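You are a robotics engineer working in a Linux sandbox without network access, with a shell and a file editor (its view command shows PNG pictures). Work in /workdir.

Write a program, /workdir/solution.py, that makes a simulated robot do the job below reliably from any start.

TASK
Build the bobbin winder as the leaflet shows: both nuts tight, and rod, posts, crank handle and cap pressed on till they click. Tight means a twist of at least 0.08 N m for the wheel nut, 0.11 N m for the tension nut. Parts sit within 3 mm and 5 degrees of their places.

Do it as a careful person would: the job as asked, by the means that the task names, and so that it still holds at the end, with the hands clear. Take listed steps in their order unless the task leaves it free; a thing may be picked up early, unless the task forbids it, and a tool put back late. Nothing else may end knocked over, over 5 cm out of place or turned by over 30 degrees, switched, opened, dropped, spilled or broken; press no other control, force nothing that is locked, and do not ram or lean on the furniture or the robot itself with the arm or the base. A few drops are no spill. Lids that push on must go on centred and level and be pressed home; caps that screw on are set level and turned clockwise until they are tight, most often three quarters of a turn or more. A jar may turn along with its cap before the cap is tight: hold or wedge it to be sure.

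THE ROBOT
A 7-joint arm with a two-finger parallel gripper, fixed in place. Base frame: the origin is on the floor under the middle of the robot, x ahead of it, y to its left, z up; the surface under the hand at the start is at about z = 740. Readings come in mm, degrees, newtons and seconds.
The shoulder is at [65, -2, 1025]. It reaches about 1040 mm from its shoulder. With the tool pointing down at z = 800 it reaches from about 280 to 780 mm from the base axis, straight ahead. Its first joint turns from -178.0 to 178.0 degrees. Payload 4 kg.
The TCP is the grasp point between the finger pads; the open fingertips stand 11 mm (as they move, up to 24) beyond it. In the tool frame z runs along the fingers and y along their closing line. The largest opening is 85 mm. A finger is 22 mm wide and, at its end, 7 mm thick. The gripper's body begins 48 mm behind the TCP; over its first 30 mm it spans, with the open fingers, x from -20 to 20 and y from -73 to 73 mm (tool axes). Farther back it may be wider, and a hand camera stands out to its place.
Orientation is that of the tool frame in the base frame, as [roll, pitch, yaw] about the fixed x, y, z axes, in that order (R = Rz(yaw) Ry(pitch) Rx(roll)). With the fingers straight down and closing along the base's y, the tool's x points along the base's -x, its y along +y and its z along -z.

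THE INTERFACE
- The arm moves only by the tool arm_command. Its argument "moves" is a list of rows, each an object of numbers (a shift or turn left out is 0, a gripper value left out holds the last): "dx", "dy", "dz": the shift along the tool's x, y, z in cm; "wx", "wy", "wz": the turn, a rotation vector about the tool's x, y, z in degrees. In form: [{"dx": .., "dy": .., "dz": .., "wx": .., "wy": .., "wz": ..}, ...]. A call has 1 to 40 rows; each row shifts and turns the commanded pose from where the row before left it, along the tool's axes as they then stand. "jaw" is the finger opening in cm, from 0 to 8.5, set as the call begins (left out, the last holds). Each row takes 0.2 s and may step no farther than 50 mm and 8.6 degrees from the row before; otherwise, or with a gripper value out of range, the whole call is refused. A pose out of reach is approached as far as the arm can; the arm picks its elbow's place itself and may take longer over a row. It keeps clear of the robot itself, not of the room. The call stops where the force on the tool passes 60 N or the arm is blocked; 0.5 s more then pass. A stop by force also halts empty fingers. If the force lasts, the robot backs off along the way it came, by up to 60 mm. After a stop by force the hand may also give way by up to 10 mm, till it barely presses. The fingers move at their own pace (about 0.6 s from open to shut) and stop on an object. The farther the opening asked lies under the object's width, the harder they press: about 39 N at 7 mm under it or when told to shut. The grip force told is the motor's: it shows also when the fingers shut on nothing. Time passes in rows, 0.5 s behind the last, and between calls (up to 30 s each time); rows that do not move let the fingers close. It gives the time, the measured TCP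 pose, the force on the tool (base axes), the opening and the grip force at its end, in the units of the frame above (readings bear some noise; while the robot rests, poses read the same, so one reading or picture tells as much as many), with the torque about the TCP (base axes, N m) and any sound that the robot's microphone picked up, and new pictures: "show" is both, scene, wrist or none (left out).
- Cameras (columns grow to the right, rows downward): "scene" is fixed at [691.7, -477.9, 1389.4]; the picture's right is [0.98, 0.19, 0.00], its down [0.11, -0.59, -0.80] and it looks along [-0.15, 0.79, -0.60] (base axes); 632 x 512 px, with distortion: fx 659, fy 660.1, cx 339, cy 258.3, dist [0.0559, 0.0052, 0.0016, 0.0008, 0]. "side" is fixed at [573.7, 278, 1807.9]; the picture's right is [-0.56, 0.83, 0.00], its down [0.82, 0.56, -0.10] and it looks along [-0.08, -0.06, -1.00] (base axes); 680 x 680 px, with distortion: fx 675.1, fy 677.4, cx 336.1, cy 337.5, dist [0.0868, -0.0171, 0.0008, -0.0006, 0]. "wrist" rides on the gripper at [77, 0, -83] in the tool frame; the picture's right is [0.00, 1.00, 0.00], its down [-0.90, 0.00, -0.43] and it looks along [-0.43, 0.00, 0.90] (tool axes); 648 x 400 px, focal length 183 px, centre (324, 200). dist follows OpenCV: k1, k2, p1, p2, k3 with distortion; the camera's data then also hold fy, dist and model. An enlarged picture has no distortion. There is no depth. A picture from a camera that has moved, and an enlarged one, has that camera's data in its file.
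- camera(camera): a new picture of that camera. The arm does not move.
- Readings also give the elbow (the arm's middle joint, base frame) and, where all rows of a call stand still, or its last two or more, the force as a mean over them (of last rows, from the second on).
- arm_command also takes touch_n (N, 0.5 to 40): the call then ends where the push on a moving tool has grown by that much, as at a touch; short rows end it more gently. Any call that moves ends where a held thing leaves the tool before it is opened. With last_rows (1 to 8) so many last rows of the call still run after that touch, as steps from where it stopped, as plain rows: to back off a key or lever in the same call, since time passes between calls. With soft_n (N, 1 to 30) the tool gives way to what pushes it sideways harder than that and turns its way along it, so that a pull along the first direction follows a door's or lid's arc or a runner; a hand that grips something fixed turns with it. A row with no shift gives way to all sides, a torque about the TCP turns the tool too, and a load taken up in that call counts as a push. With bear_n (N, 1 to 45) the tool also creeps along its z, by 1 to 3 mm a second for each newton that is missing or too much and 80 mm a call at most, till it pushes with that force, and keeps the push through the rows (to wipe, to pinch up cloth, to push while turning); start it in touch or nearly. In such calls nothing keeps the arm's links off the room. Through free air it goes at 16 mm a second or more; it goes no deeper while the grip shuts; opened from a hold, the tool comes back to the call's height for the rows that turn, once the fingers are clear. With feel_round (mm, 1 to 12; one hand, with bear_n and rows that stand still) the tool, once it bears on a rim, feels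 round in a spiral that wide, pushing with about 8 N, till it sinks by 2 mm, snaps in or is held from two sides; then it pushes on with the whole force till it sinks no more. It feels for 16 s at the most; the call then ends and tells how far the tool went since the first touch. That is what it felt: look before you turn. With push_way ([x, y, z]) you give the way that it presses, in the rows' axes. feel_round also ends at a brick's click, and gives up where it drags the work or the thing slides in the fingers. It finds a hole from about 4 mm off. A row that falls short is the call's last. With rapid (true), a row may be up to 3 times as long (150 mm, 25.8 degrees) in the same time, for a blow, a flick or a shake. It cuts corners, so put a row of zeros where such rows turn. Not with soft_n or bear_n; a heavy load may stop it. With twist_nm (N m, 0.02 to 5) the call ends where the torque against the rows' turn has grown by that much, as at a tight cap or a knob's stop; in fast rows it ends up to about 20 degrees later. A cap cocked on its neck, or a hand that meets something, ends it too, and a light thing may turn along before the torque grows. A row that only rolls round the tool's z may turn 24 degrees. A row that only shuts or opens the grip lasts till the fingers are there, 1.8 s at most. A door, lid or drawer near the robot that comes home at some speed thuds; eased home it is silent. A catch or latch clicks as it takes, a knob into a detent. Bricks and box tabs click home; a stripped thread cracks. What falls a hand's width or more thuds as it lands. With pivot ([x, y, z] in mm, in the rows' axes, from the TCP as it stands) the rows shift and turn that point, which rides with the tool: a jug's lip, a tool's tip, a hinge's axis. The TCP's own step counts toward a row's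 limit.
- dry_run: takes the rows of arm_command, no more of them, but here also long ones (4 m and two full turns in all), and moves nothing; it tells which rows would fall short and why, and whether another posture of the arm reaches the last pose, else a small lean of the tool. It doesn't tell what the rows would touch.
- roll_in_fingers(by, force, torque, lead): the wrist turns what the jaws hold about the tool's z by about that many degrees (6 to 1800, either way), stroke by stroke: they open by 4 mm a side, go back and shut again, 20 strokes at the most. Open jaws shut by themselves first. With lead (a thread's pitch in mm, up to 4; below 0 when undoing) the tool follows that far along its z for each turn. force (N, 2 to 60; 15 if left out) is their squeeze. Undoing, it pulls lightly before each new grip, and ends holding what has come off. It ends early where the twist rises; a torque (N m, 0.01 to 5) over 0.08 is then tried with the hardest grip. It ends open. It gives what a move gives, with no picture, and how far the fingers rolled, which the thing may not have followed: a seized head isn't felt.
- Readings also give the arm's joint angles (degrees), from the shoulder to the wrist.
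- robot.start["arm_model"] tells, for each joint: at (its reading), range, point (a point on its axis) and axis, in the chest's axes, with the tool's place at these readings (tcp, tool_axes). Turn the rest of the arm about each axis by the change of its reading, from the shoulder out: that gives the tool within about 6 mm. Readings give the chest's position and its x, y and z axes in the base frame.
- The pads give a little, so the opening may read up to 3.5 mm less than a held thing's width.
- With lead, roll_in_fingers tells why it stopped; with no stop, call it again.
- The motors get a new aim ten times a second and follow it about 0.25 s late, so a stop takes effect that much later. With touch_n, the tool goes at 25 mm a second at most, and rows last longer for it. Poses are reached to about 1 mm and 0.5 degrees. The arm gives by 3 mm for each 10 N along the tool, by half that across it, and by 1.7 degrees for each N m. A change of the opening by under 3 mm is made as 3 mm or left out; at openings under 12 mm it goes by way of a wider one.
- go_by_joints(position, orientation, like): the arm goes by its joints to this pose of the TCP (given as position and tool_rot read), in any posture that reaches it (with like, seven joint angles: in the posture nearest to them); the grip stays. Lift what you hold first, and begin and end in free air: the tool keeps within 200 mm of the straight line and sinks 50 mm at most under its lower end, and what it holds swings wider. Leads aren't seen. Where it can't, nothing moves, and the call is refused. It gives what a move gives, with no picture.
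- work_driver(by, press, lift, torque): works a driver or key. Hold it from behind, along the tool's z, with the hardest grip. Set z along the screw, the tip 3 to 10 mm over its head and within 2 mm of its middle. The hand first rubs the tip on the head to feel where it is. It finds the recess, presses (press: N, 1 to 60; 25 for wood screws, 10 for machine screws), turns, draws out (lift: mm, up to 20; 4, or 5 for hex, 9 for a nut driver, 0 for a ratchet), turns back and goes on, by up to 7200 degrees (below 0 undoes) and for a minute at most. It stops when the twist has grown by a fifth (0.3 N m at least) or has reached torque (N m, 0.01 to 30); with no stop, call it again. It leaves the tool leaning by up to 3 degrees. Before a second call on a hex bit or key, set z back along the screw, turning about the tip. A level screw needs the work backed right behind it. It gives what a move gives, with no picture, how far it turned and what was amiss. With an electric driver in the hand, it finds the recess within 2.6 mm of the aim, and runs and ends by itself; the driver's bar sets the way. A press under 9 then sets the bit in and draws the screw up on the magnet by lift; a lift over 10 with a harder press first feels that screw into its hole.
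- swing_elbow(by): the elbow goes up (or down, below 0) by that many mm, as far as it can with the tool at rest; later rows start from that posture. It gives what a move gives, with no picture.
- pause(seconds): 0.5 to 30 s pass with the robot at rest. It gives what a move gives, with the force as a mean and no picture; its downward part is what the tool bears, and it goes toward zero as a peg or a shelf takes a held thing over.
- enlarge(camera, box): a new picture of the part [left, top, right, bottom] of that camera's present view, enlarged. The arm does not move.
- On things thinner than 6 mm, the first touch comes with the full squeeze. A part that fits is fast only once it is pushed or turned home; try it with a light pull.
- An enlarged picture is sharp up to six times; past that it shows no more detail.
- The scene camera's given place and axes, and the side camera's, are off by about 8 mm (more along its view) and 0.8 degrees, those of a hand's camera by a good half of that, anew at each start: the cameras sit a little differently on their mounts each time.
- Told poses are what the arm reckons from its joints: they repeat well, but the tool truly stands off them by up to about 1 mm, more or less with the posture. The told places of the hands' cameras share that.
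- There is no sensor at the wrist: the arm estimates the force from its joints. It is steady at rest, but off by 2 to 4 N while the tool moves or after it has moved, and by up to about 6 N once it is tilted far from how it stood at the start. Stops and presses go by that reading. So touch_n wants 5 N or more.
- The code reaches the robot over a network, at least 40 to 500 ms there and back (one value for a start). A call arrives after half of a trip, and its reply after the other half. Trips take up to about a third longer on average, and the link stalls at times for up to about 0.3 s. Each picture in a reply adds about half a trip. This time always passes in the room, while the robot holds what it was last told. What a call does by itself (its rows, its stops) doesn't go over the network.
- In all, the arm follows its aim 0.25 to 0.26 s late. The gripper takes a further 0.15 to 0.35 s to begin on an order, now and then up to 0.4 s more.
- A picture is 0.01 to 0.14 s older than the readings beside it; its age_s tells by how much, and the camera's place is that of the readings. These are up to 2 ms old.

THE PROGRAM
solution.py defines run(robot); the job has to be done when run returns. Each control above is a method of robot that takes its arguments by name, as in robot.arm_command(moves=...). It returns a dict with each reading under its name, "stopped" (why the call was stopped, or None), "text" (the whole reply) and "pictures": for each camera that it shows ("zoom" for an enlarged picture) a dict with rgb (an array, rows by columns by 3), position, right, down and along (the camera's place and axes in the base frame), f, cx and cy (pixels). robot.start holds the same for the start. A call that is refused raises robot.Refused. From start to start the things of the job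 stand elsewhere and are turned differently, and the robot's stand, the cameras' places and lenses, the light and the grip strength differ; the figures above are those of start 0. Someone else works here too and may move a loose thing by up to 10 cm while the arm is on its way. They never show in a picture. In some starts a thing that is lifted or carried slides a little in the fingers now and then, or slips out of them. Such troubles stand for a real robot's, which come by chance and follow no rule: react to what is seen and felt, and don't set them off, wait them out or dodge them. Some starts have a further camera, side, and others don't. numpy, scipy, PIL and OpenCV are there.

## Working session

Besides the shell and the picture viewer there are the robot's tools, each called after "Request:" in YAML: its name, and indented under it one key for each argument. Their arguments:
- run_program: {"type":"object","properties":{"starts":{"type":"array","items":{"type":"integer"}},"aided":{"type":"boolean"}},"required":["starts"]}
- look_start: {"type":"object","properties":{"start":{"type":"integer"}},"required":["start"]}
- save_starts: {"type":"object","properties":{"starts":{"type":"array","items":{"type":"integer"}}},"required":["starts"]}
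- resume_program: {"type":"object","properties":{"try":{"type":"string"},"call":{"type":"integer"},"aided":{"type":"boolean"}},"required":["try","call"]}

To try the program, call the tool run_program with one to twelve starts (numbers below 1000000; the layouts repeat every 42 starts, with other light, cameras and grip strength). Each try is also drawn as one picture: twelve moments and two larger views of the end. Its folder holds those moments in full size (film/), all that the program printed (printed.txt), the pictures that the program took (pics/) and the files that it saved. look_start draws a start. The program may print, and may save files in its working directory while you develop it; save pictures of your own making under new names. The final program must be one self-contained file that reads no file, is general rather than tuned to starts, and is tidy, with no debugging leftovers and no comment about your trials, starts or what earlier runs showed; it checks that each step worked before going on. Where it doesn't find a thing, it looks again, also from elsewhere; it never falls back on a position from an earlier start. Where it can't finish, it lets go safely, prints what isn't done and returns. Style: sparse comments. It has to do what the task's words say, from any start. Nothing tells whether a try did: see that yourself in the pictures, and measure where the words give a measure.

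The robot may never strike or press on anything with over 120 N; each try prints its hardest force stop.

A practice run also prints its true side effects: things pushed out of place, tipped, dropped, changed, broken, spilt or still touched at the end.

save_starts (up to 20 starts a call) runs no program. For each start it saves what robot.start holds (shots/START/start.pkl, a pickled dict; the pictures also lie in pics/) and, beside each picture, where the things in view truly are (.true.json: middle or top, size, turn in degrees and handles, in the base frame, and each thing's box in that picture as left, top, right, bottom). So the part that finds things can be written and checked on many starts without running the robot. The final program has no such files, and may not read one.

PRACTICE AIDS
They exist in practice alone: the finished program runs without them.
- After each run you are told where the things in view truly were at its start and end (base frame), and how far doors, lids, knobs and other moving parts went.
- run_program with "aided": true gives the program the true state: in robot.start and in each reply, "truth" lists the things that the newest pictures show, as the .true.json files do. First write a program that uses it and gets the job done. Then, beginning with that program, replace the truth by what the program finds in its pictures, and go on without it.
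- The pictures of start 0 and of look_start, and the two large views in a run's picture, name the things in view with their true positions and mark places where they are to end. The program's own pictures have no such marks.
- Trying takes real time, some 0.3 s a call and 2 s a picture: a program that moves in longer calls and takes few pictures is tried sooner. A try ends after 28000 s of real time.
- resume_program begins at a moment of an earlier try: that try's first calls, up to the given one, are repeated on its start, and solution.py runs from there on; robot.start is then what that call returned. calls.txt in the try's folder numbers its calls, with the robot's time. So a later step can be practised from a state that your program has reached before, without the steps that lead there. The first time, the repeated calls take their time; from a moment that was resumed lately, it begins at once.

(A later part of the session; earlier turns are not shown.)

```bash
cd /workdir; grep -v -E '^(chest|moment|gripper_f|elbow)' runs/004_start0/printed.txt | cut -c1-420 | head -60; ls runs/004_start0/pics | grep png | tr '\n' ' '
cat > dev/mont.py <<'EOF'
import sys,cv2,numpy as np
def mont(ims,cols,w=648,h=400,out='/workdir/dev/m.png',names=None):
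    T=[]
    for k,im in enumerate(ims):
        s=min(w/im.shape[1],h/im.shape[0]);t=np.zeros((h,w,3),np.uint8)
        i=cv2.resize(im,None,fx=s,fy=s,interpolation=cv2.INTER_AREA if s<1 else cv2.INTER_CUBIC)[:h,:w];t[:i.shape[0],:i.shape[1]]=i
        if names: cv2.putText(t,names[k],(3,14),0,.45,(0,0,0),3);cv2.putText(t,names[k],(3,14),0,.45,(0,255,255),1)
        T.append(t)
    while len(T)%cols:T.append(np.zeros((h,w,3),np.uint8))
    cv2.imwrite(out,np.vstack([np.hstack(T[i:i+cols]) for i in range(0,len(T),cols)]))
if __name__=='__main__':
    c,w,h=map(int,sys.argv[1:4]);fs=sys.argv[4:]
    mont([cv2.imread(f) for f in fs],c,w,h,names=[f.split('/')[-1][:-4] for f in fs])
EOF
python3 dev/mont.py 3 648 400 $(ls runs/004_start0/pics/*.png | tail -n +4 | head -12)
```

```text
/workdir/runs/004_start0 ['.link', 'solution.py', 'printed.txt', 'pics'] True 3.13.15 (main, Aug  5 2026, 12:25:43) [GCC 15.3.0] 2
{'stopped': None, 'text': 'would fall short: row 2 (row 2: joint 4 at its end (1 is at the shoulder); short by 615.0 mm and 0.0 degrees; no clear posture reaches the last pose from here)', 'would fall short': 'row 2 (row 2: joint 4 at its end (1 is at the shoulder); short by 615.0 mm and 0.0 degrees; no clear posture reaches the last pose from here)', 'truth': [{'name': 'winder base', 'centre': [506.0, 265.0, 775.0],
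go [506. 265. 950.] -> [505.2, 265.4, 950.3] [179.7, -0.1, -135.1] None [1.1, 0.6, -0.7] [8.9, 38.5, -39.2, 78.4, 24.2, 71.6, 175.5] t 3.5 1.32
t: 3.5
position: [505.2, 265.4, 950.3]
tool_rot: [179.7, -0.1, -135.1]
ft_force: [1.1, 0.6, -0.7]
grip_width: 85.2
joint angles: [8.9, 38.5, -39.2, 78.4, 24.2, 71.6, 175.5]
joints allow a turn about the tool's z of: [360.0, -20.0]
t: 4.6
position: [505.3, 265.4, 950.4]
tool_rot: [179.7, -0.1, -135.1]
ft_force: [1.4, 0.5, -0.8]
mean force: [1.25, 0.41, -0.75]
grip_width: 85.2
joint angles: [8.9, 38.5, -39.1, 78.4, 24.2, 71.6, 175.5]
go [506. 265. 950.] -> [506.9, 264.3, 949.9] [-179.6, 0.1, -135.1] None [0.4, 0.4, 0.1] [8.0, 39.1, -41.3, 78.5, 26.4, 72.0, 173.9] t 6.1 0.55
go [506. 265. 950.] -> [505.7, 265.3, 950.1] [179.9, 0.0, -134.7] None [0.3, 0.7, -0.2] [7.1, 39.7, -43.0, 78.3, 27.0, 72.5, 173.8] t 6.9 0.51
0.3675425052642822 dict_keys(['stopped', 'text', 'taken', 'truth', 'pictures']) taken
0.2686121463775635 {'position': array([ 451.8,  210.4, 1032.7]), 'right': array([-0.7114,  0.7028,  0.0014]), 'down': array([0.6349, 0.6417, 0.4302]), 'along': array([ 0.3015,  0.307 , -0.9027]), 'f': 366.6, 'cx': 324.0, 'cy': 300.0, 'age_s': 0.034}
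{'position': array([ 451.8,  210.3, 1032.7]), 'right': array([-0.7114,  0.7028,  0.0013]), 'down': array([0.6348, 0.6417, 0.4303]), 'along': array([ 0.3016,  0.307 , -0.9027]), 'f': 1094.4, 'cx': 324.0, 'cy': 417.9, 'age_s': 0.02, 'rgb': (400, 648, 3)}
{'position': array([ 451.8,  210.3, 1032.8]), 'right': array([-0.7113,  0.7029,  0.0013]), 'down': array([0.6348, 0.6416, 0.4304]), 'along': array([ 0.3017,  0.307 , -0.9026]), 'f': 733.2, 'cx': 340.0, 'cy': 280.0, 'age_s': 0.03, 'rgb': (400, 648, 3)}
go [506. 265. 900.] -> [506.2, 265.1, 900.3] [-179.9, -0.2, 179.9] None [0.1, 1.1, -0.1] [13.0, 39.8, -30.6, 82.9, 21.4, 63.3, 132.4] t 9.2 0.69
go [506. 265. 900.] -> [505.3, 264.2, 900.3] [-179.7, 0.2, -100.1] None [1.4, 0.3, -0.7] [0.5, 86.2, -117.3, 83.2, 89.5, 117.4, 175.2] t 13.7 1.31
go [506. 265. 900.] -> [504.2, 264.4, 900.4] [-179.7, 0.1, -99.6] None [0.9, 0.9, -0.3] [0.5, 86.1, -117.2, 83.4, 89.3, 117.4, 175.5] t 15.6 0.33
go [506. 265. 880.] -> [505.6, 265.0, 879.2] [179.9, 15.4, 134.8] None [2.0, 0.5, 0.2] [3.0, 66.6, -84.0, 88.0, 77.5, 95.9, 46.2] t 20.6 1.4
go [506. 265. 850.] -> [505.9, 265.4, 850.1] [179.8, 20.0, -134.6] None [-0.8, 1.8, -1.3] [-15.9, 77.3, -96.4, 107.8, 90.7, 78.5, 131.4] t 24.7 1.14
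go [506. 265. 860.] -> [505.7, 265.0, 859.9] [179.9, -25.0, -135.0] None [0.9, 0.4, 0.2] [12.3, 75.0, -76.9, 52.5, 61.9, 112.7, 160.4] t 27.8 0.71
go [350. 470. 880.] -> [350.3, 470.5, 879.6] [-179.7, 0.2, -135.3] None [1.0, 0.9, -1.2] [26.5, 66.7, -81.1, 76.2, 65.6, 87.6, 124.3] t 31.2 0.83
go [350. 470. 880.] -> [350.2, 470.5, 879.3] [179.7, 0.2, -78.6] None [0.8, 1.1, -1.0] [30.4, 87.7, -115.9, 76.1, 93.9, 115.5, 175.2] t 34.9 1.03
go [350. 470. 880.] -> [350.2, 470.1, 879.4] [-179.9, 0.1, 150.2] None [0.8, 1.5, -1.0] [26.3, 71.6, -89.1, 76.1, 72.0, 93.7, 47.4] t 40.1 1.51
t: 42.0
position: [350.5, 470.1, 879.4]
tool_rot: [-179.9, 0.1, 150.2]
ft_force: [1.1, 1.5, -1.0]
mean force: [0.97, 1.5, -1.02]
grip_width: 85.2
joint angles: [26.3, 71.7, -89.1, 76.0, 72.0, 93.7, 47.5]
joints allow a turn about the tool's z of: [300.0, -130.0]
t: 43.2
position: [350.5, 470.1, 879.4]
tool_rot: [-179.9, 0.1, 150.2]
ft_force: [0.9, 1.4, -1.0]
mean force: [0.99, 1.5, -1.0]
grip_width: 60.0
joint angles: [26.3, 71.7, -89.1, 76.0, 72.0, 93.7, 47.5]
joints allow a turn about the tool's z of: [300.0, -130.0]
t: 44.5
position: [350.5, 470.1, 879.4]
tool_rot: [-179.9, 0.1, 150.2]
ft_force: [1.1, 1.3, -0.9]
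mean force: [1.01, 1.5, -1.03]
grip_width: 40.0
joint angles: [26.3, 71.7, -89.1, 76.0, 72.0, 93.7, 47.5]
joints allow a turn about the tool's z of: [300.0, -130.0]
t: 45.7
position: [350.5, 470.1, 879.5]
tool_rot: [-179.9, 0.1, 150.2]
ft_force: [1.0, 1.5, -1.0]
000_scene.png 000_side.png 000_wrist.png 007_wrist.png 008_zoom.png 009_zoom.png 010_zoom.png 013_zoom.png 017_zoom.png 020_zoom.png 024_zoom.png 028_zoom.png 031_zoom.png 035_zoom.png 038_zoom.png 042_zoom.png 043_wrist.png 044_wrist.png 045_wrist.png 046_wrist.png 048_wrist.png 049_wrist.png 
```

View /workdir/dev/m.png

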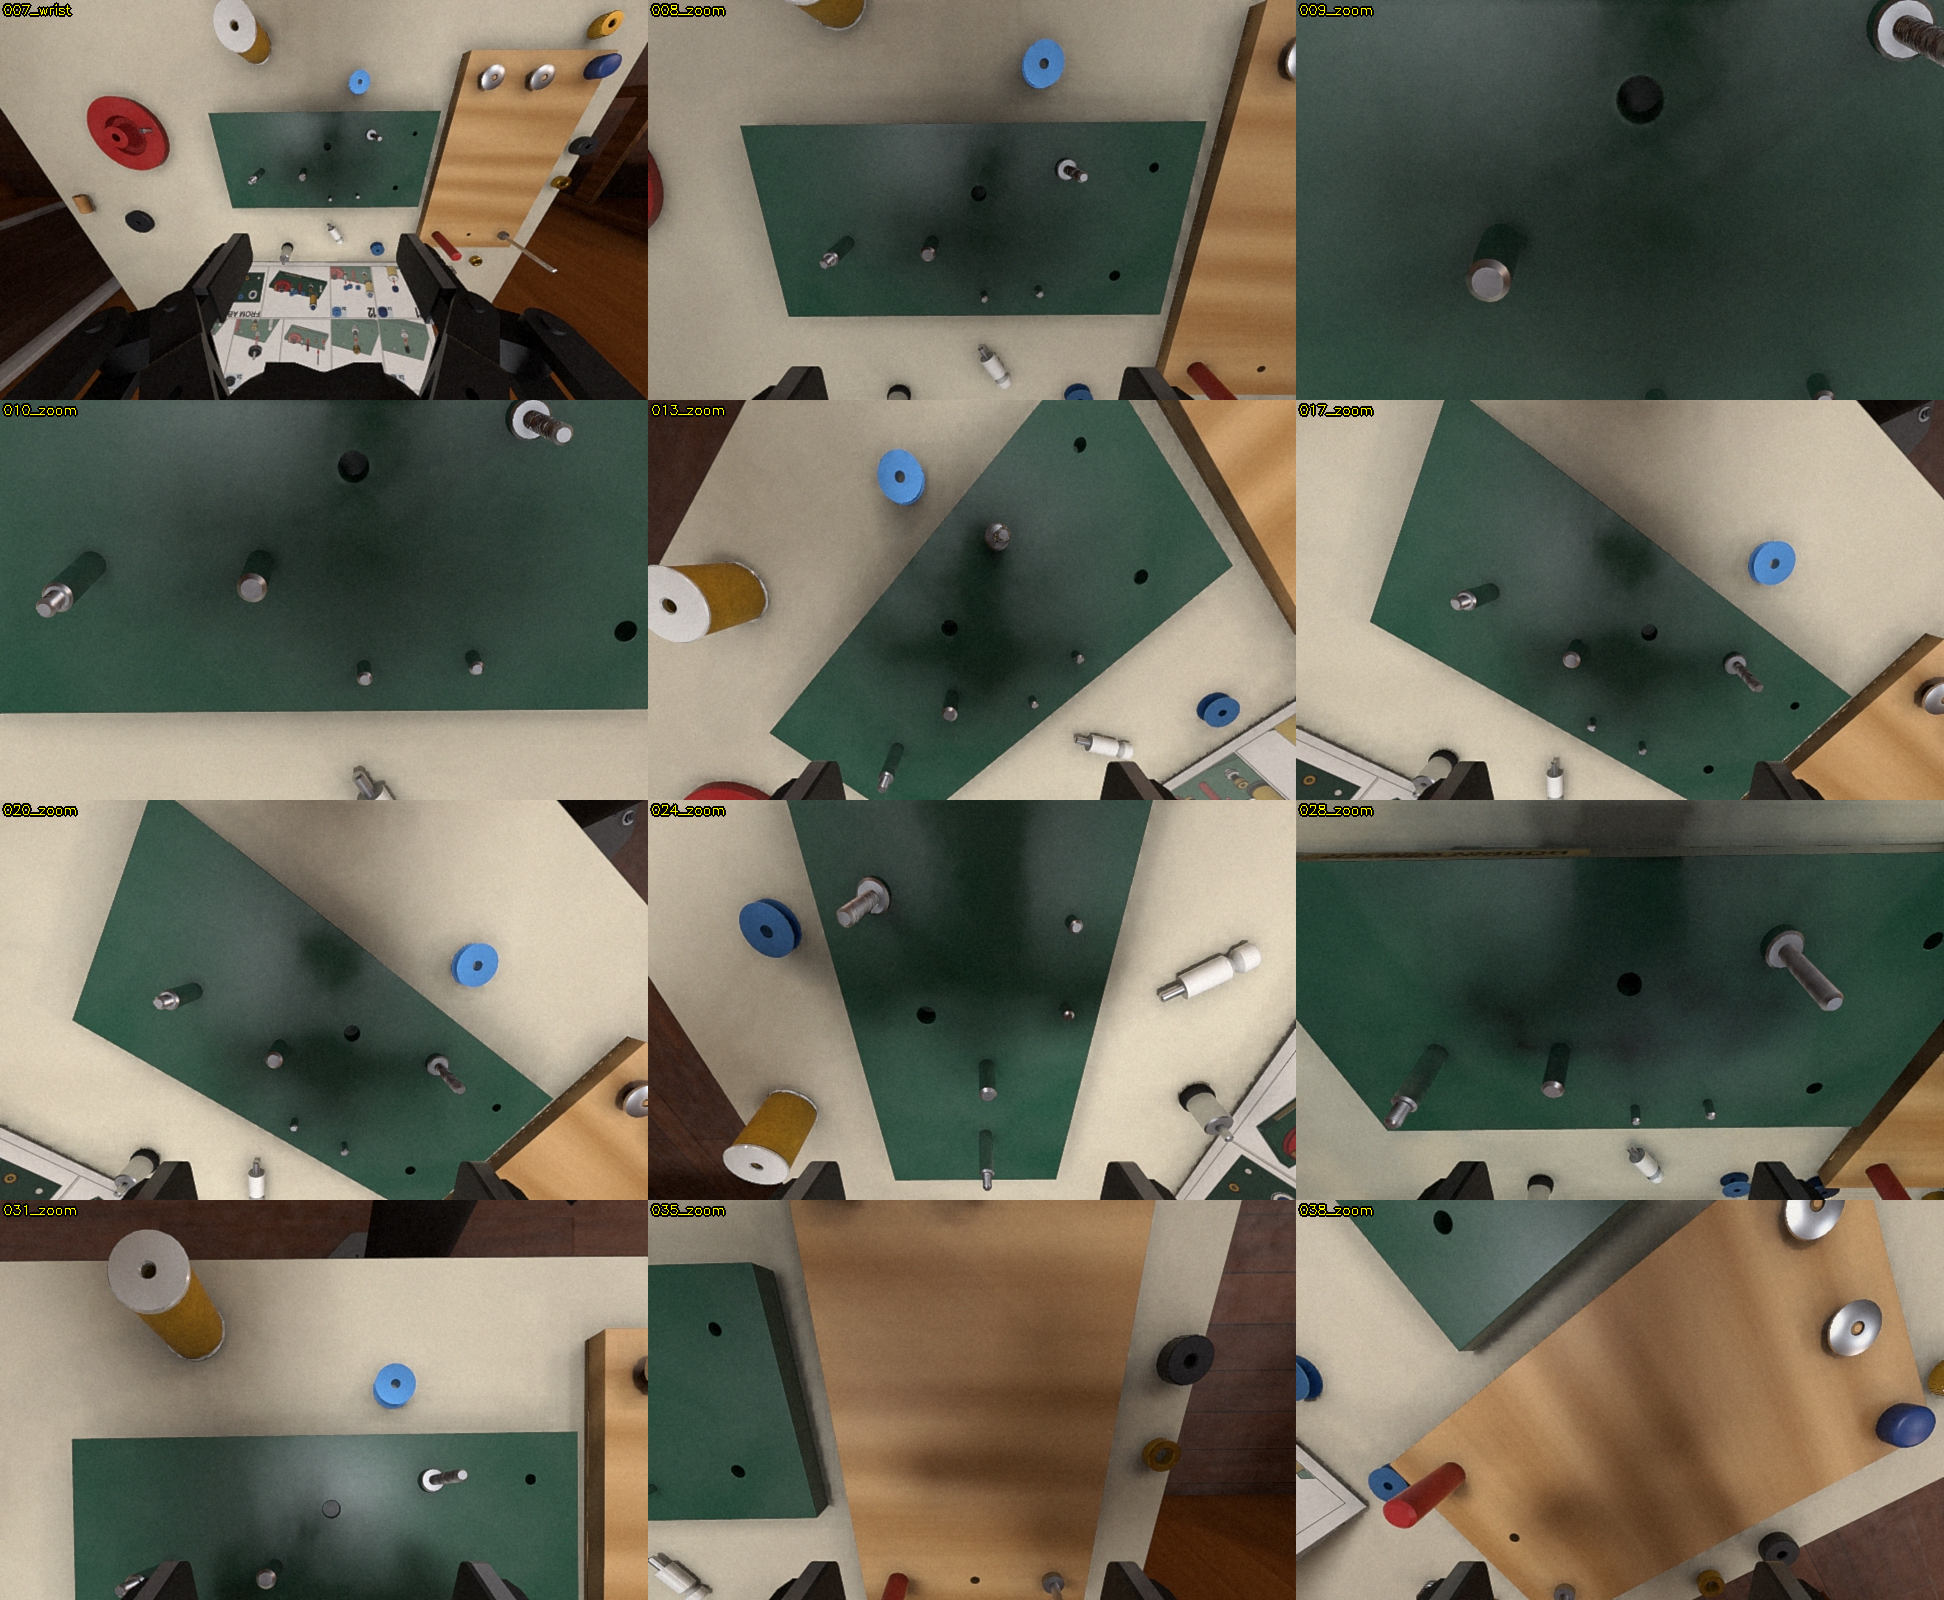

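```bash
cd /workdir && cat > solution.py <<'EOF'
import numpy as np, os, time, sys, pickle
from scipy.spatial.transform import Rotation as Ro
np.set_printoptions(precision=2,suppress=True,linewidth=200)
def pose(r): return np.array(r['position']), Ro.from_euler('xyz', r['tool_rot'], degrees=True).as_matrix()
def run(robot):
    r=robot.go_by_joints(position=[580,30,900],orientation=[180,0,0],like=[3,40,0,80,0,60,0]); print(r['text'])
    p=np.array([580,30,900.]); R=Ro.from_euler('xyz',[180,0,0],degrees=True).as_matrix()
    def rep(tag,r):
        q,Q=pose(r); print(tag,'err',q-p,'rot',np.degrees(Ro.from_matrix(Q@R.T).as_rotvec()),r['ft_force'],r['joint angles'],r['t'],r['stopped'])
    rep('j',r)
    def mv(d,n=1,**k):
        nonlocal p
        d=np.array(d,float); t=R.T@d/10/n
        r=robot.arm_command(moves=[dict(dx=t[0],dy=t[1],dz=t[2])]*n,**k); p=p+d; rep(str(d),r); return r
    for d in [[0,0,0],[0,0,-10],[0,0,-10],[0,0,-10],[.3,0,0],[.3,0,0],[.3,0,0],[.3,0,0],[-.3,0,0],[-.3,0,0],[-.3,0,0],[-.3,0,0],[-.3,0,0],[-.3,0,0],[0,.3,0],[0,.3,0],[0,.3,0],[0,.3,0],[0,.3,0],[0,-.3,0],[0,-.3,0],[0,-.3,0],[0,-.3,0],[0,-.3,0],[0,-.3,0],[0,0,-3],[0,0,-3],[0,0,-3],[0,0,-3],[0,0,3],[0,0,3],[0,0,3],[0,0,-20],[0,0,0],[20,0,0],[0,20,0],[-20,0,0],[0,-20,0]]:
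        mv(d)
    mv([0,0,775-p[2]],4)
    for j in (8.5,6,4,2.5,1.2,0):
        robot.arm_command(moves=[{}],jaw=j)
        r=mv([0,0,-30],15,touch_n=6); print(j,r['position'],r['grip_width']); 
        r=robot.pause(seconds=.5); print(r['position'],r['mean force'])
        p[2]=r['position'][2]
        mv([0,0,0],2)
        mv([0,0,775-p[2]],2)
    print(r.keys())
EOF
```

```text
(no output)
```

Request:
run_program:
  starts: [0]
  aided: true

```text
start 0: the program ran to its end; ended at 76 s after 70 calls; force stops 0; side effects: none; picture: runs/005_start0/film.png
truly, at the start (base frame, mm): winder base middle [506.0, 265.0, 775.0], turned -44.0 degrees; brass collar middle [433.0, 618.0, 745.0], turned -44.0 degrees; brass collar middle [261.0, 555.0, 745.0], turned -46.0 degrees; drive wheel middle [676.0, 40.0, 753.0], turned 147.0 degrees; tyred spindle middle [672.0, 332.0, 764.0], turned -86.0 degrees; tension disc middle [250.0, 371.0, 766.0], turned -45.0 degrees; tension disc middle [291.0, 330.0, 766.0], turned -45.0 degrees; tension spring middle [480.0, 605.0, 748.0], turned 87.0 degrees; spool seat middle [815.0, 108.0, 744.0], turned 121.0 degrees; large spool middle [465.0, 104.0, 769.0], turned 38.0 degrees; metal bobbin middle [552.0, 455.0, 745.0], turned -151.0 degrees; metal bobbin middle [401.0, 223.0, 745.0], turned 117.0 degrees; metal bobbin middle [501.0, 513.0, 745.0], turned -55.0 degrees; wheel nut middle [221.0, 514.0, 746.0], turned 57.0 degrees; crank handle middle [843.0, 28.0, 748.0], turned 40.0 degrees; tension nut middle [167.0, 379.0, 746.0], turned -67.0 degrees
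truly, at the end (base frame, mm): winder base middle [506.0, 265.0, 775.0], turned -44.0 degrees; brass collar middle [433.0, 618.0, 745.0], turned -44.0 degrees; brass collar middle [261.0, 555.0, 745.0], turned -46.0 degrees; drive wheel middle [676.0, 40.0, 753.0], turned 147.0 degrees; tyred spindle middle [672.0, 332.0, 764.0], turned -86.0 degrees; tension disc middle [250.0, 371.0, 766.0], turned -45.0 degrees; tension disc middle [291.0, 330.0, 766.0], turned -45.0 degrees; tension spring middle [480.0, 605.0, 748.0], turned 87.0 degrees; spool seat middle [815.0, 108.0, 744.0], turned 121.0 degrees; large spool middle [465.0, 104.0, 769.0], turned 38.0 degrees; metal bobbin middle [552.0, 455.0, 745.0], turned -151.0 degrees; metal bobbin middle [401.0, 223.0, 745.0], turned 117.0 degrees; metal bobbin middle [501.0, 513.0, 745.0], turned -55.0 degrees; wheel nut middle [221.0, 514.0, 746.0], turned 57.0 degrees; crank handle middle [843.0, 28.0, 748.0], turned 40.0 degrees; tension nut middle [167.0, 379.0, 746.0], turned -67.0 degrees
   0.  -0.2] [-0.5, 1.5, 0.9] [3.6, 47.7, 0.8, 90.7, -0.9, 41.6, -2.6] 54.5 stopped in row 8: the force on the tool changed by as much as was asked; the commanded pose now lies on the row's line, as far along as the tool got
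4 [578.9, 29.6, 763.1] 40.4
[579.1, 29.7, 763.1] [-0.12, 1.52, 0.59]
[0. 0. 0.] err [-0.3 -0.   0. ] rot [ 0.   0.  -0.2] [0.0, 1.7, 0.6] [3.6, 47.7, 0.8, 90.7, -0.9, 41.6, -2.6] 56.5 None
[ 0.   0.  11.9] err [-0.4  0.2 -0.3] rot [-0.  -0.1 -0.2] [0.5, 1.2, -0.6] [3.6, 46.5, 0.8, 90.5, -0.9, 42.9, -2.6] 57.5 None
[  0.   0. -30.] err [-0.2 -0.1 19.7] rot [ 0.   0.  -0.2] [0.9, 0.4, 1.4] [3.6, 47.6, 0.8, 90.7, -0.9, 41.7, -2.6] 60.7 stopped in row 7: the force on the tool changed by as much as was asked; the commanded pose now lies on the row's line, as far along as the tool got
2.5 [579.2, 29.6, 764.7] 25.2
[579.1, 29.6, 764.7] [0.87, 0.43, 0.72]
[0. 0. 0.] err [-0.2 -0.1  0. ] rot [-0.  -0.1 -0.2] [0.8, 0.5, 0.6] [3.6, 47.5, 0.8, 90.7, -0.9, 41.7, -2.6] 62.8 None
[ 0.   0.  10.3] err [-0.5 -0.   0.1] rot [-0.  -0.1 -0.2] [1.3, 0.3, -0.8] [3.6, 46.4, 0.8, 90.6, -0.8, 42.9, -2.6] 63.7 None
[  0.   0. -30.] err [-0.3  0.2 20.2] rot [-0.  -0.1 -0.2] [0.8, 0.5, 1.3] [3.6, 47.5, 0.8, 90.7, -0.9, 41.7, -2.6] 67.0 stopped in row 8: the force on the tool changed by as much as was asked; the commanded pose now lies on the row's line, as far along as the tool got
1.2 [579.1, 29.9, 765.2] 12.4
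[579.3, 29.9, 765.3] [1.02, 0.6, 0.79]
[0. 0. 0.] err [-0.1  0.2  0. ] rot [-0.  -0.1 -0.2] [1.0, 0.6, 0.8] [3.6, 47.5, 0.8, 90.8, -0.9, 41.6, -2.6] 69.1 None
[0.  0.  9.7] err [-0.1  0.3 -0.1] rot [-0.  -0.2 -0.2] [1.0, 0.6, -1.4] [3.6, 46.4, 0.8, 90.6, -0.8, 42.8, -2.6] 70.0 None
[  0.   0. -30.] err [ 0.4  0.1 19.7] rot [-0.  -0.1 -0.2] [1.1, -0.3, 1.4] [3.6, 47.5, 0.8, 90.8, -0.9, 41.6, -2.6] 73.4 stopped in row 8: the force on the tool changed by as much as was asked; the commanded pose now lies on the row's line, as far along as the tool got
0 [579.8, 29.8, 764.7] 0.0
[579.8, 29.8, 764.7] [1.03, -0.25, 1.09]
[0. 0. 0.] err [0.5 0.1 0. ] rot [-0.  -0.2 -0.2] [1.2, -0.1, 0.9] [3.6, 47.5, 0.8, 90.8, -0.9, 41.5, -2.6] 75.4 None
[ 0.   0.  10.3] err [-0.1  0.2 -0.1] rot [-0.  -0.2 -0.2] [1.1, 0.7, -0.6] [3.6, 46.4, 0.8, 90.7, -0.8, 42.7, -2.6] 76.4 None
dict_keys(['stopped', 'text', 't', 'position', 'tool_rot', 'ft_force', 'mean force', 'moment', 'grip_width', 'gripper_force', 'joint angles', 'elbow', 'chest position', 'chest axes', 'truth', 'pictures'])
```

```bash
cd /workdir && head -68 runs/005_start0/printed.txt | sed 's/  */ /g' | cut -c1-260
```

```text
t: 6.4
position: [580.8, 30.1, 900.0]
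tool_rot: [180.0, 0.2, 0.2]
ft_force: [0.6, 0.4, -0.6]
moment: [-0.16, 0.15, 0.27]
grip_width: 85.2
gripper_force: 0.0
joint angles: [3.6, 36.2, 0.8, 83.2, -0.6, 60.7, -2.4]
elbow: [309.0, 10.0, 1364.2]
chest position: [-0.1, 0.2, 1024.9]
chest axes: [[1.0, 0.0, 0.0], [0.0, 1.0, 0.0], [0.0, 0.0, 1.0]]
j err [0.8 0.1 0. ] rot [-0. 0.2 0.2] [0.6, 0.4, -0.6] [3.6, 36.2, 0.8, 83.2, -0.6, 60.7, -2.4] 6.4 None
[0. 0. 0.] err [0.7 0.2 0.1] rot [-0. 0.2 0.3] [0.5, 0.5, -0.7] [3.6, 36.2, 0.8, 83.3, -0.6, 60.7, -2.4] 7.2 None
[ 0. 0. -10.] err [-0.2 -0.2 0. ] rot [-0. 0.2 0.3] [0.7, 1.9, 0.2] [3.6, 36.8, 0.8, 84.2, -0.6, 59.2, -2.4] 7.9 None
[ 0. 0. -10.] err [ 0.1 0.1 -0.3] rot [-0. 0.2 0.3] [1.3, 0.9, 1.9] [3.6, 37.6, 0.8, 84.8, -0.6, 57.8, -2.4] 8.7 None
[ 0. 0. -10.] err [-0.5 -0.1 -0.2] rot [-0. 0.3 0.3] [0.4, 0.2, 0.3] [3.6, 38.3, 0.8, 85.6, -0.6, 56.3, -2.4] 9.5 None
[0.3 0. 0. ] err [-0.5 -0.1 0.1] rot [-0. 0.2 0.3] [0.4, 0.2, 0.3] [3.6, 38.3, 0.8, 85.6, -0.6, 56.3, -2.4] 10.2 None
[0.3 0. 0. ] err [0.3 0. 0.3] rot [-0. 0.2 0.3] [0.1, 0.2, -0.2] [3.6, 38.4, 0.8, 85.4, -0.6, 56.4, -2.4] 11.0 None
[0.3 0. 0. ] err [-0.2 0. 0.2] rot [-0. 0.2 0.3] [0.4, 0.5, -0.3] [3.6, 38.4, 0.8, 85.4, -0.6, 56.4, -2.4] 11.8 None
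[0.3 0. 0. ] err [-0.4 0. 0.3] rot [-0. 0.2 0.3] [0.4, 0.4, -0.4] [3.6, 38.4, 0.8, 85.4, -0.6, 56.4, -2.4] 12.5 None
[-0.3 0. 0. ] err [-0.1 0. 0.3] rot [-0. 0.2 0.3] [0.2, 0.4, -0.1] [3.6, 38.4, 0.8, 85.4, -0.6, 56.4, -2.4] 13.3 None
[-0.3 0. 0. ] err [0.2 0. 0.3] rot [-0. 0.2 0.3] [0.3, 0.4, -0.1] [3.6, 38.4, 0.8, 85.4, -0.6, 56.4, -2.4] 14.1 None
[-0.3 0. 0. ] err [0.5 0. 0.3] rot [-0. 0.2 0.3] [0.3, 0.5, -0.3] [3.6, 38.4, 0.8, 85.4, -0.6, 56.4, -2.4] 14.8 None
[-0.3 0. 0. ] err [0.1 0. 0.3] rot [-0. 0.2 0.3] [0.3, 0.7, -0.4] [3.6, 38.3, 0.8, 85.6, -0.6, 56.3, -2.4] 15.6 None
[-0.3 0. 0. ] err [0.4 0.1 0. ] rot [-0. 0.2 0.3] [0.0, 0.8, -0.2] [3.6, 38.3, 0.8, 85.6, -0.6, 56.3, -2.4] 16.4 None
[-0.3 0. 0. ] err [-0.4 0. -0.3] rot [-0. 0.2 0.3] [1.2, 0.8, -0.9] [3.6, 38.2, 0.8, 85.8, -0.6, 56.2, -2.4] 17.1 None
[0. 0.3 0. ] err [-0.3 -0.3 -0.1] rot [-0. 0.2 0.3] [1.0, 0.6, -0.8] [3.6, 38.2, 0.8, 85.8, -0.6, 56.2, -2.4] 17.9 None
[0. 0.3 0. ] err [-0.6 0.4 -0.3] rot [-0. 0.2 0.3] [0.3, 0.0, -0.9] [3.7, 38.2, 0.8, 85.8, -0.6, 56.2, -2.5] 18.7 None
[0. 0.3 0. ] err [-0.6 -0.1 -0.2] rot [-0. 0.2 0.3] [0.4, 0.0, -1.0] [3.7, 38.2, 0.8, 85.8, -0.6, 56.2, -2.5] 19.5 None
[0. 0.3 0. ] err [ 0.5 -0.1 0.2] rot [-0. 0.1 0.3] [0.4, 0.0, -1.5] [3.7, 38.3, 0.8, 85.6, -0.6, 56.3, -2.5] 20.2 None
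[0. 0.3 0. ] err [ 0.3 -0.4 -0.2] rot [-0. 0.2 0.3] [-0.4, -0.1, -1.3] [3.7, 38.3, 0.8, 85.6, -0.6, 56.3, -2.5] 21.0 None
[ 0. -0.3 0. ] err [ 0.4 -0. -0.1] rot [-0. 0.2 0.3] [-0.2, 0.1, -1.5] [3.7, 38.3, 0.8, 85.6, -0.6, 56.3, -2.5] 21.8 None
[ 0. -0.3 0. ] err [ 0.4 0.2 -0.1] rot [-0. 0.2 0.3] [-0.1, 0.0, -1.3] [3.7, 38.3, 0.8, 85.6, -0.6, 56.3, -2.5] 22.5 None
[ 0. -0.3 0. ] err [ 0.4 0.5 -0.1] rot [-0. 0.2 0.3] [-0.2, -0.2, -1.3] [3.7, 38.3, 0.8, 85.6, -0.6, 56.3, -2.5] 23.3 None
[ 0. -0.3 0. ] err [-0.4 -0.5 -0.2] rot [-0. 0.2 0.3] [0.4, 0.4, -1.0] [3.6, 38.2, 0.8, 85.8, -0.6, 56.2, -2.4] 24.1 None
[ 0. -0.3 0. ] err [-0.3 0. 0. ] rot [-0. 0.2 0.3] [0.2, 0.4, -0.9] [3.6, 38.2, 0.8, 85.8, -0.6, 56.2, -2.4] 24.8 None
[ 0. -0.3 0. ] err [-0.4 0.3 -0.1] rot [-0. 0.2 0.3] [0.3, 0.4, -1.1] [3.6, 38.2, 0.8, 85.8, -0.6, 56.2, -2.4] 25.6 None
[ 0. 0. -3.] err [ 0.1 0.2 -0.4] rot [-0. 0.2 0.3] [1.1, 0.5, 0.0] [3.6, 38.5, 0.8, 85.9, -0.6, 55.8, -2.4] 26.4 None
[ 0. 0. -3.] err [-0. 0.3 0.2] rot [-0. 0.2 0.3] [0.7, 1.0, 0.7] [3.6, 38.7, 0.8, 86.1, -0.6, 55.4, -2.4] 27.1 None
[ 0. 0. -3.] err [ 0.1 0.3 -0.7] rot [-0. 0.3 0.3] [0.2, 1.0, 0.6] [3.6, 39.1, 0.8, 86.2, -0.6, 55.0, -2.4] 27.9 None
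[ 0. 0. -3.] err [-0. 0.3 0.3] rot [-0. 0.2 0.3] [0.3, 0.6, 0.9] [3.6, 39.2, 0.8, 86.4, -0.6, 54.7, -2.4] 28.7 None
[0. 0. 3.] err [-0. 0.4 -0.1] rot [-0. 0.2 0.3] [0.3, 1.0, -0.4] [3.6, 38.9, 0.8, 86.3, -0.6, 54.9, -2.4] 29.4 None
[0. 0. 3.] err [ 0.2 0.2 -0.2] rot [-0. 0.2 0.3] [0.0, 1.0, -1.1] [3.6, 38.7, 0.8, 86.1, -0.6, 55.3, -2.4] 30.2 None
[0. 0. 3.] err [0.2 0.5 0.3] rot [-0. 0.2 0.3] [-0.8, 1.0, -1.9] [3.6, 38.5, 0.8, 85.9, -0.6, 55.8, -2.4] 31.0 None
[ 0. 0. -20.] err [-0.1 0.2 0.6] rot [-0. 0.2 0.3] [0.7, 0.2, -0.1] [3.6, 40.0, 0.7, 87.1, -0.6, 53.1, -2.3] 31.8 None
[0. 0. 0.] err [-0.3 0.2 0.1] rot [-0. 0.2 0.3] [0.5, 0.1, -0.1] [3.6, 40.0, 0.7, 87.2, -0.6, 53.0, -2.3] 32.5 None
[20. 0. 0.] err [-0. -0.2 0.5] rot [ 0. 0.1 -0.2] [-0.6, 0.4, -0.9] [3.5, 42.2, 0.9, 82.6, -0.8, 55.3, -2.6] 33.3 None
[ 0. 20. 0.] err [-0.1 0.5 0.1] rot [ 0. 0.1 -0.1] [1.3, 0.0, -1.0] [5.7, 42.4, 1.0, 82.4, -0.8, 55.4, -4.7] 34.2 None
[-20. 0. 0.] err [-0.2 0.3 0.3] rot [ 0. 0. -0.2] [1.9, 0.1, -1.1] [5.9, 40.1, 0.9, 87.2, -0.8, 52.7, -4.9] 35.0 None
[ 0. -20. 0.] err [-0.5 0.8 -0.6] rot [ 0.1 0.1 -0.1] [0.8, 1.0, -0.2] [3.6, 40.0, 0.8, 87.4, -0.8, 52.7, -2.7] 35.7 None
[ 0. 0. -72.] err [-0.4 -0.2 -0.8] rot [ 0. 0.1 -0.2] [0.7, 0.6, 0.4] [3.6, 46.7, 0.8, 90.3, -0.9, 43.1, -2.6] 37.1 None
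[ 0. 0. -30.] err [ 0.3 -0.2 6.8] rot [ 0. 0.1 -0.2] [0.5, 0.4, 0.7] [3.6, 49.0, 0.8, 90.7, -0.9, 40.4, -2.5] 41.4 stopped in row 15: the force on the tool changed by as much as was asked; the commanded pose now lies on the row's line, as far along as the tool
8.5 [579.7, 29.5, 751.8] 85.2
[579.8, 29.5, 751.8] [0.42, 0.5, 0.36]
[0. 0. 0.] err [ 0.4 -0.2 0. ] rot [ 0. 0. -0.2] [0.5, 0.5, 0.2] [3.6, 49.0, 0.8, 90.7, -0.9, 40.3, -2.5] 43.5 None
[ 0. 0. 23.2] err [-0. -0.2 0. ] rot [ 0. 0. -0.2] [0.9, 1.0, -0.2] [3.6, 46.5, 0.8, 90.4, -0.9, 43.0, -2.6] 44.5 None
[ 0. 0. -30.] err [-0.3 -0.1 14.6] rot [ 0. 0. -0.2] [0.2, 0.9, 1.6] [3.6, 48.1, 0.8, 90.7, -0.9, 41.2, -2.5] 48.2 stopped in row 10: the force on the tool changed by as much as was asked; the commanded pose now lies on the row's line, as far along as the tool
6 [579.1, 29.6, 759.6] 60.4
[579.3, 29.6, 759.6] [0.46, 0.85, 1.12]
[0. 0. 0.] err [-0.1 -0.1 0. ] rot [ 0. 0. -0.2] [0.7, 0.9, 1.1] [3.6, 48.1, 0.8, 90.7, -0.9, 41.2, -2.6] 50.2 None
[ 0. 0. 15.4] err [-0.5 -0.1 0.2] rot [ 0. 0. -0.2] [0.8, 0.0, -2.3] [3.6, 46.5, 0.8, 90.5, -0.9, 43.0, -2.6] 51.2 None
[ 0. 0. -30.] err [-0.5 -0.1 18.1] rot [ 0. 0. -0.2] [-0.5, 1.5, 0.9] [3.6, 47.7, 0.8, 90.7, -0.9, 41.6, -2.6] 54.5 stopped in row 8: the force on the tool changed by as much as was asked; the commanded pose now lies on the row's line, as far along as the tool
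4 [578.9, 29.6, 763.1] 40.4
[579.1, 29.7, 763.1] [-0.12, 1.52, 0.59]
[0. 0. 0.] err [-0.3 -0. 0. ] rot [ 0. 0. -0.2] [0.0, 1.7, 0.6] [3.6, 47.7, 0.8, 90.7, -0.9, 41.6, -2.6] 56.5 None
[ 0. 0. 11.9] err [-0.4 0.2 -0.3] rot [-0. -0.1 -0.2] [0.5, 1.2, -0.6] [3.6, 46.5, 0.8, 90.5, -0.9, 42.9, -2.6] 57.5 None
[ 0. 0. -30.] err [-0.2 -0.1 19.7] rot [ 0. 0. -0.2] [0.9, 0.4, 1.4] [3.6, 47.6, 0.8, 90.7, -0.9, 41.7, -2.6] 60.7 stopped in row 7: the force on the tool changed by as much as was asked; the commanded pose now lies on the row's line, as far along as the tool 
2.5 [579.2, 29.6, 764.7] 25.2
```

```bash
cd /workdir && mkdir -p src && cat > dev/k.py <<'EOF'
import pickle,numpy as np
from scipy.spatial.transform import Rotation as Ro
np.set_printoptions(precision=2,suppress=True,linewidth=200)
for i in (0,7,16):
    s=pickle.load(open(f'shots/{i}/start.pkl','rb'));m=s['arm_model']
    T=np.eye(4)
    for k in range(7):
        a=np.array(m['axis'][k]);a/=np.linalg.norm(a);p=np.array(m['point'][k])
        print(k+1,T[:3,:3]@p+T[:3,3],T[:3,:3]@a)
        R=Ro.from_rotvec(a*np.radians(-m['at'][k])).as_matrix();M=np.eye(4);M[:3,:3]=R;M[:3,3]=p-R@p;T=T@M
    print(T[:3,:3]@m['tcp']+T[:3,3],(T[:3,:3]@np.array(m['tool_axes']).T).round(3).tolist())
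import json
for i in range(20):
    s=pickle.load(open(f'shots/{i}/start.pkl','rb'));p=s['pictures']['scene']
    c=p['position']+p['along']*(740-p['position'][2])/p['along'][2]
    th=json.load(open(f'shots/{i}/pics/000_scene.true.json'))['things']+json.load(open(f'shots/{i}/pics/000_side.true.json'))['things']
    d=np.array(sorted({tuple(t['centre']) for t in th if t['name']=='tension disc'}));y=[t['yaw'] for t in th if t['name']=='tension disc'][0]
    b=np.array(th[0]['centre']);Rz=Ro.from_euler('z',-y,degrees=True).as_matrix()
    print(i,'disc yaw',y,'aim-disc',(Rz@(c-d.mean(0)))[:2],'base-disc',(Rz@(b-d.mean(0)))[:2],'robot',(Rz@(-d.mean(0)))[:2],np.linalg.norm(d[0]-d[-1]))
EOF
python3 dev/k.py
```

```text
1 [  60.     0.  -128.4] [0. 0. 1.]
2 [60.01 -5.41  0.  ] [0. 1. 0.]
3 [ 60.   -11.77 210.41] [-0. -0. -1.]
4 [ 60.06  -5.39 420.74] [0. 1. 0.]
5 [ 60.02   0.94 629.1 ] [-0.  0. -1.]
6 [ 60.07   1.15 735.06] [ 0.  1. -0.]
7 [ 60.05   1.37 902.46] [ 0. -0. -1.]
[  60.04    1.45 1044.56] [[-1.0, -0.0, -0.0], [0.0, -1.0, 0.0], [-0.0, 0.0, 1.0]]
1 [  60.     0.  -128.4] [0. 0. 1.]
2 [60.03 -5.35 -0.  ] [-0.  1.  0.]
3 [ 60.02 -11.72 210.38] [ 0.  0. -1.]
4 [ 59.97  -5.35 420.79] [-0.  1.  0.]
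5 [ 60.03   0.99 629.26] [ 0.  0. -1.]
6 [ 60.     1.22 735.17] [ 0.  1. -0.]
7 [ 60.02   1.43 902.67] [ 0. -0. -1.]
[  60.01    1.49 1044.67] [[-1.0, -0.0, -0.0], [0.0, -1.0, 0.0], [-0.0, 0.0, 1.0]]
1 [  60.     0.  -128.4] [0. 0. 1.]
2 [60.02 -5.34  0.  ] [0. 1. 0.]
3 [ 60.04 -11.75 210.36] [ 0.  0. -1.]
4 [ 60.    -5.4  420.72] [0. 1. 0.]
5 [ 59.92   0.98 629.21] [ 0.  0. -1.]
6 [ 59.96   1.11 735.05] [ 0.  1. -0.]
7 [ 59.87   1.36 902.46] [ 0.  0. -1.]
[  59.92    1.41 1044.56] [[-1.0, -0.0, -0.0], [0.0, -1.0, -0.0], [-0.0, -0.0, 1.0]]
0 disc yaw -45.0 aim-disc [165.04 200.8 ] base-disc [226.98 106.07] robot [  56.57 -439.11] 57.982756057296896
1 disc yaw -135.0 aim-disc [147.11 255.95] base-disc [255.97 115.26] robot [ 156.27 -339.41] 57.982756057296896
2 disc yaw -45.0 aim-disc [201.86 100.83] base-disc [236.17 116.67] robot [   6.36 -489.32] 57.982756057296896
3 disc yaw -91.0 aim-disc [206.59 200.08] base-disc [357.5  203.77] robot [ 189.98 -341.24] 58.008620049092706
4 disc yaw -45.0 aim-disc [235.34  87.37] base-disc [267.99 131.52] robot [  56.57 -439.11] 57.982756057296896
5 disc yaw -45.0 aim-disc [161.45 125.14] base-disc [288.5   85.56] robot [  55.86 -388.91] 57.982756057296896
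6 disc yaw -90.0 aim-disc [233.21 215.21] base-disc [256. 116.] robot [ 106. -339.] 58.0
7 disc yaw -40.0 aim-disc [149.18 236.37] base-disc [263.56 116.06] robot [  70.22 -373.82] 58.25804665451803
8 disc yaw -45.0 aim-disc [187.24 163.85] base-disc [270.11  57.28] robot [  56.57 -439.11] 57.982756057296896
9 disc yaw -93.0 aim-disc [258.23 170.79] base-disc [321.29 117.48] robot [ 198.47 -309.54] 58.077534382926416
10 disc yaw -45.0 aim-disc [161.94  76.41] base-disc [255.97 116.67] robot [  55.86 -388.91] 57.982756057296896
11 disc yaw -49.0 aim-disc [177.91 145.23] base-disc [274.33 126.57] robot [ 129.43 -386.12] 58.7962583843564
12 disc yaw -90.0 aim-disc [145.18 171.55] base-disc [263. 124.] robot [  56. -289.] 58.0
13 disc yaw -48.0 aim-disc [220.07 148.5 ] base-disc [353.57 116.95] robot [ 172.84 -393.13] 58.05170109479997
14 disc yaw -90.0 aim-disc [299.11 175.31] base-disc [251. 130.] robot [  56. -339.] 58.0
15 disc yaw -90.0 aim-disc [256.84 185.74] base-disc [281. 169.] robot [ 106. -389.] 58.0
16 disc yaw -45.0 aim-disc [247.22 183.26] base-disc [283.55 171.12] robot [  55.86 -388.91] 57.982756057296896
17 disc yaw -90.0 aim-disc [210.05 177.82] base-disc [290.  72.] robot [   6. -339.] 58.0
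18 disc yaw -90.0 aim-disc [269.23  47.17] base-disc [189.  79.] robot [ 156. -289.] 58.0
19 disc yaw -46.0 aim-disc [287.77   9.1 ] base-disc [270.92  77.57] robot [ 182.66 -457.21] 58.0
```

```bash
cd /workdir && cat > dev/core0.py <<'EOF'
import numpy as np, pickle, cv2
from scipy.spatial.transform import Rotation
np.set_printoptions(precision=2,suppress=True,linewidth=200)
X,Y,Z=np.eye(3)
def unit(v): return np.asarray(v,float)/np.linalg.norm(v)
def turn(axis,deg): return Rotation.from_rotvec(unit(axis)*np.radians(deg)).as_matrix()
def frame(p=(0,0,0),R=np.eye(3)):
    T=np.eye(4);T[:3,:3]=R;T[:3,3]=p;return T
def down(yaw,tilt=0): return turn(Z,yaw)@np.diag([1.,-1,-1])@turn(Y,tilt)
def ik(T):
    w=T[:3,3]-309.5*T[:3,2]-[60,0,1024.9];r=np.hypot(*w[:2]);d=np.linalg.norm(w)
    if not 255<d<730: return None
    q1=np.degrees(np.arctan2(w[1],w[0]));a,b=420.8,314.3
    q4=np.arccos((d*d-a*a-b*b)/2/a/b);q2=np.degrees(np.arctan2(r,w[2])-np.arctan2(b*np.sin(q4),a+b*np.cos(q4)));q4=np.degrees(q4)
    M=(turn(Z,q1)@turn(Y,q2+q4)).T@T[:3,:3]@turn(Z,180)
    e=Rotation.from_matrix(M).as_euler('ZYZ',degrees=True)
    q=[q1,q2,0,q4,-e[0],e[1],-e[2]]
    if q[5]>114 or abs(q[4])>170 or abs(q[6])>170: return None
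    return q
class Arm:
    def __init__(s,robot): s.r=robot; s.note(robot.start); s.aim=s.pose.copy(); s.pics=[]
    def note(s,r):
        s.last=r; s.pose=frame(r['position'],Rotation.from_euler('xyz',r['tool_rot'],degrees=True).as_matrix()); return r
    def joints(s,T):
        q=ik(T)
        if q is None: return False
        try: s.note(s.r.go_by_joints(position=list(T[:3,3]),orientation=list(Rotation.from_matrix(T[:3,:3]).as_euler('xyz',degrees=True)),like=q))
        except s.r.Refused as e: print('refused',e); return False
        s.aim=T.copy()
        if s.last['stopped']: print(s.last['stopped'])
        return True
    def line(s,T,step=30,**k):
        p0,R0=s.aim[:3,3],s.aim[:3,:3];w=Rotation.from_matrix(R0.T@T[:3,:3]).as_rotvec();d=T[:3,3]-p0
        n=max(1,int(np.ceil(max(np.linalg.norm(d)/step,np.degrees(np.linalg.norm(w))/8))))
        rows=[dict(zip(('dx','dy','dz','wx','wy','wz'),[*((R0@Rotation.from_rotvec(w*i/n).as_matrix()).T@d/n/10),*np.degrees(w)/n])) for i in range(n)]
        r=s.note(s.r.arm_command(moves=rows,**k)); s.aim=T.copy()
        if r['stopped']:
            s.aim[:3,3]=p0+d*((s.pose[:3,3]-p0)@d)/(d@d+1e-9)
        return r
    def shift(s,d,**k): return s.line(frame(s.aim[:3,3]+d,s.aim[:3,:3]),**k)
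    def jaw(s,mm): return s.note(s.r.arm_command(moves=[{}],jaw=mm/10))
    def shot(s,P,size,tag=None):
        c=s.pose[:3,:3].T@(np.array(P)-s.pose[:3,3])-[77,0,-83];z=c@[-.43,0,.903];u=324+183.3*c[1]/z;v=200+183.3*(c@[-.903,0,-.43])/z
        h=np.clip(183.3*size/z,67,400)/2;w=h*1.62;u=np.clip(u,w,648-w);v=np.clip(v,h,400-h)
        p=s.r.enlarge(camera='wrist',box=[int(round(x)) for x in(u-w,v-h,u+w,v+h)])['pictures']['zoom']
        p['tag']=tag;p['tool']=s.pose.copy();p['width']=s.last['grip_width'];p['q']=s.last['joint angles'];s.pics.append(p);return p
    def save(s): pickle.dump(s.pics,open('pics.pkl','wb'))
EOF
cat > solution.py <<'EOF'
import sys; sys.path.insert(0,'/workdir/dev')
from core0 import *
def run(robot):
    a=Arm(robot)
    B=frame([506,265,760],turn(Z,-44))
    for yaw,tilt,z in ((45,0,930),(0,0,900),(90,0,900),(135,0,900),(170,0,920),(-45,0,900),(-100,0,920),(45,25,900),(-45,-20,880),(135,-20,880)):
        R=down(yaw,tilt)
        if a.joints(frame(B[:3,3]-R[:,2]*(z-760),R)):
            a.shot(B[:3,3],300,'base')
            for c in ((60,8,20),(-30,40,0),(-100,-40,15),(-5,-25,0),(-107,35,0)): a.shot((B@[*c,1])[:3],80,'base')
    K=frame([340,450,756],turn(Z,-45))
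    for yaw,tilt,z in ((45,0,930),(135,0,900),(-45,0,900),(-100,0,920),(135,-20,900)):
        R=down(yaw,tilt)
        if a.joints(frame(K[:3,3]-R[:,2]*(z-760),R)): a.shot(K[:3,3],330,'board')
    for n,c,s,h in (('collar',(261,555,745),30,80),('wheel',(676,40,753),120,80),('spindle',(672,332,764),70,100),('disc',(291,330,766),35,80),('spring',(480,605,748),30,125),('seat',(815,108,744),60,80),('spool',(465,104,769),90,90),('bobbin',(401,223,745),35,80),('wnut',(221,514,746),35,80),('handle',(843,28,748),45,80),('tnut',(167,379,746),35,80),('guide',(603,368,747),65,100),('cap',(192,406,764),35,80),('red',(455,478,785),80,110),('rod',(385,548,800),110,110)):
        k=0
        for yaw,tilt in ((45,20),(-90,-20),(170,-20),(-20,-25),(120,0),(-60,0),(0,25),(150,-35),(-130,-35),(40,30),(-30,30)):
            R=down(yaw,tilt);T=frame(c-R[:,2]*h,R)
            cam=(T@[95,0,-83,1])[:3]
            if n in('spindle','spring','guide','red') and (cam[:2]-c[:2])@[.707,.707]>50: continue
            if k<5 and a.joints(T): a.shot(c,s*1.2,n);k+=1;a.shift([0,0,50])
        print(n,k)
    a.save()
EOF
```

```text
(no output)
```

Request:
run_program:
  starts: [0]
  aided: true

```text
start 0: the program ran to its end; ended at 727 s after 305 calls; force stops 0; side effects: none; picture: runs/006_start0/film.png
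truly, at the start (base frame, mm): winder base middle [506.0, 265.0, 775.0], turned -44.0 degrees; brass collar middle [433.0, 618.0, 745.0], turned -44.0 degrees; brass collar middle [261.0, 555.0, 745.0], turned -46.0 degrees; drive wheel middle [676.0, 40.0, 753.0], turned 147.0 degrees; tyred spindle middle [672.0, 332.0, 764.0], turned -86.0 degrees; tension disc middle [250.0, 371.0, 766.0], turned -45.0 degrees; tension disc middle [291.0, 330.0, 766.0], turned -45.0 degrees; tension spring middle [480.0, 605.0, 748.0], turned 87.0 degrees; spool seat middle [815.0, 108.0, 744.0], turned 121.0 degrees; large spool middle [465.0, 104.0, 769.0], turned 38.0 degrees; metal bobbin middle [552.0, 455.0, 745.0], turned -151.0 degrees; metal bobbin middle [401.0, 223.0, 745.0], turned 117.0 degrees; metal bobbin middle [501.0, 513.0, 745.0], turned -55.0 degrees; wheel nut middle [221.0, 514.0, 746.0], turned 57.0 degrees; crank handle middle [843.0, 28.0, 748.0], turned 40.0 degrees; tension nut middle [167.0, 379.0, 746.0], turned -67.0 degrees
truly, at the end (base frame, mm): winder base middle [506.0, 265.0, 775.0], turned -45.0 degrees; brass collar middle [433.0, 618.0, 745.0], turned -44.0 degrees; brass collar middle [261.0, 555.0, 745.0], turned -46.0 degrees; drive wheel middle [676.0, 40.0, 753.0], turned 147.0 degrees; tyred spindle middle [672.0, 332.0, 764.0], turned -86.0 degrees; tension disc middle [250.0, 371.0, 766.0], turned -45.0 degrees; tension disc middle [291.0, 330.0, 766.0], turned -45.0 degrees; tension spring middle [480.0, 605.0, 748.0], turned 87.0 degrees; spool seat middle [815.0, 108.0, 744.0], turned 121.0 degrees; large spool middle [465.0, 104.0, 769.0], turned 38.0 degrees; metal bobbin middle [552.0, 455.0, 745.0], turned -151.0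 degrees; metal bobbin middle [401.0, 223.0, 745.0], turned 117.0 degrees; metal bobbin middle [501.0, 513.0, 745.0], turned -55.0 degrees; wheel nut middle [221.0, 514.0, 746.0], turned 57.0 degrees; crank handle middle [843.0, 28.0, 748.0], turned 40.0 degrees; tension nut middle [167.0, 379.0, 746.0], turned -67.0 degrees
collar 5
wheel 5
spindle 5
disc 5
spring 5
seat 5
spool 5
bobbin 5
wnut 5
handle 5
tnut 5
guide 5
cap 5
red 5
rod 5
```

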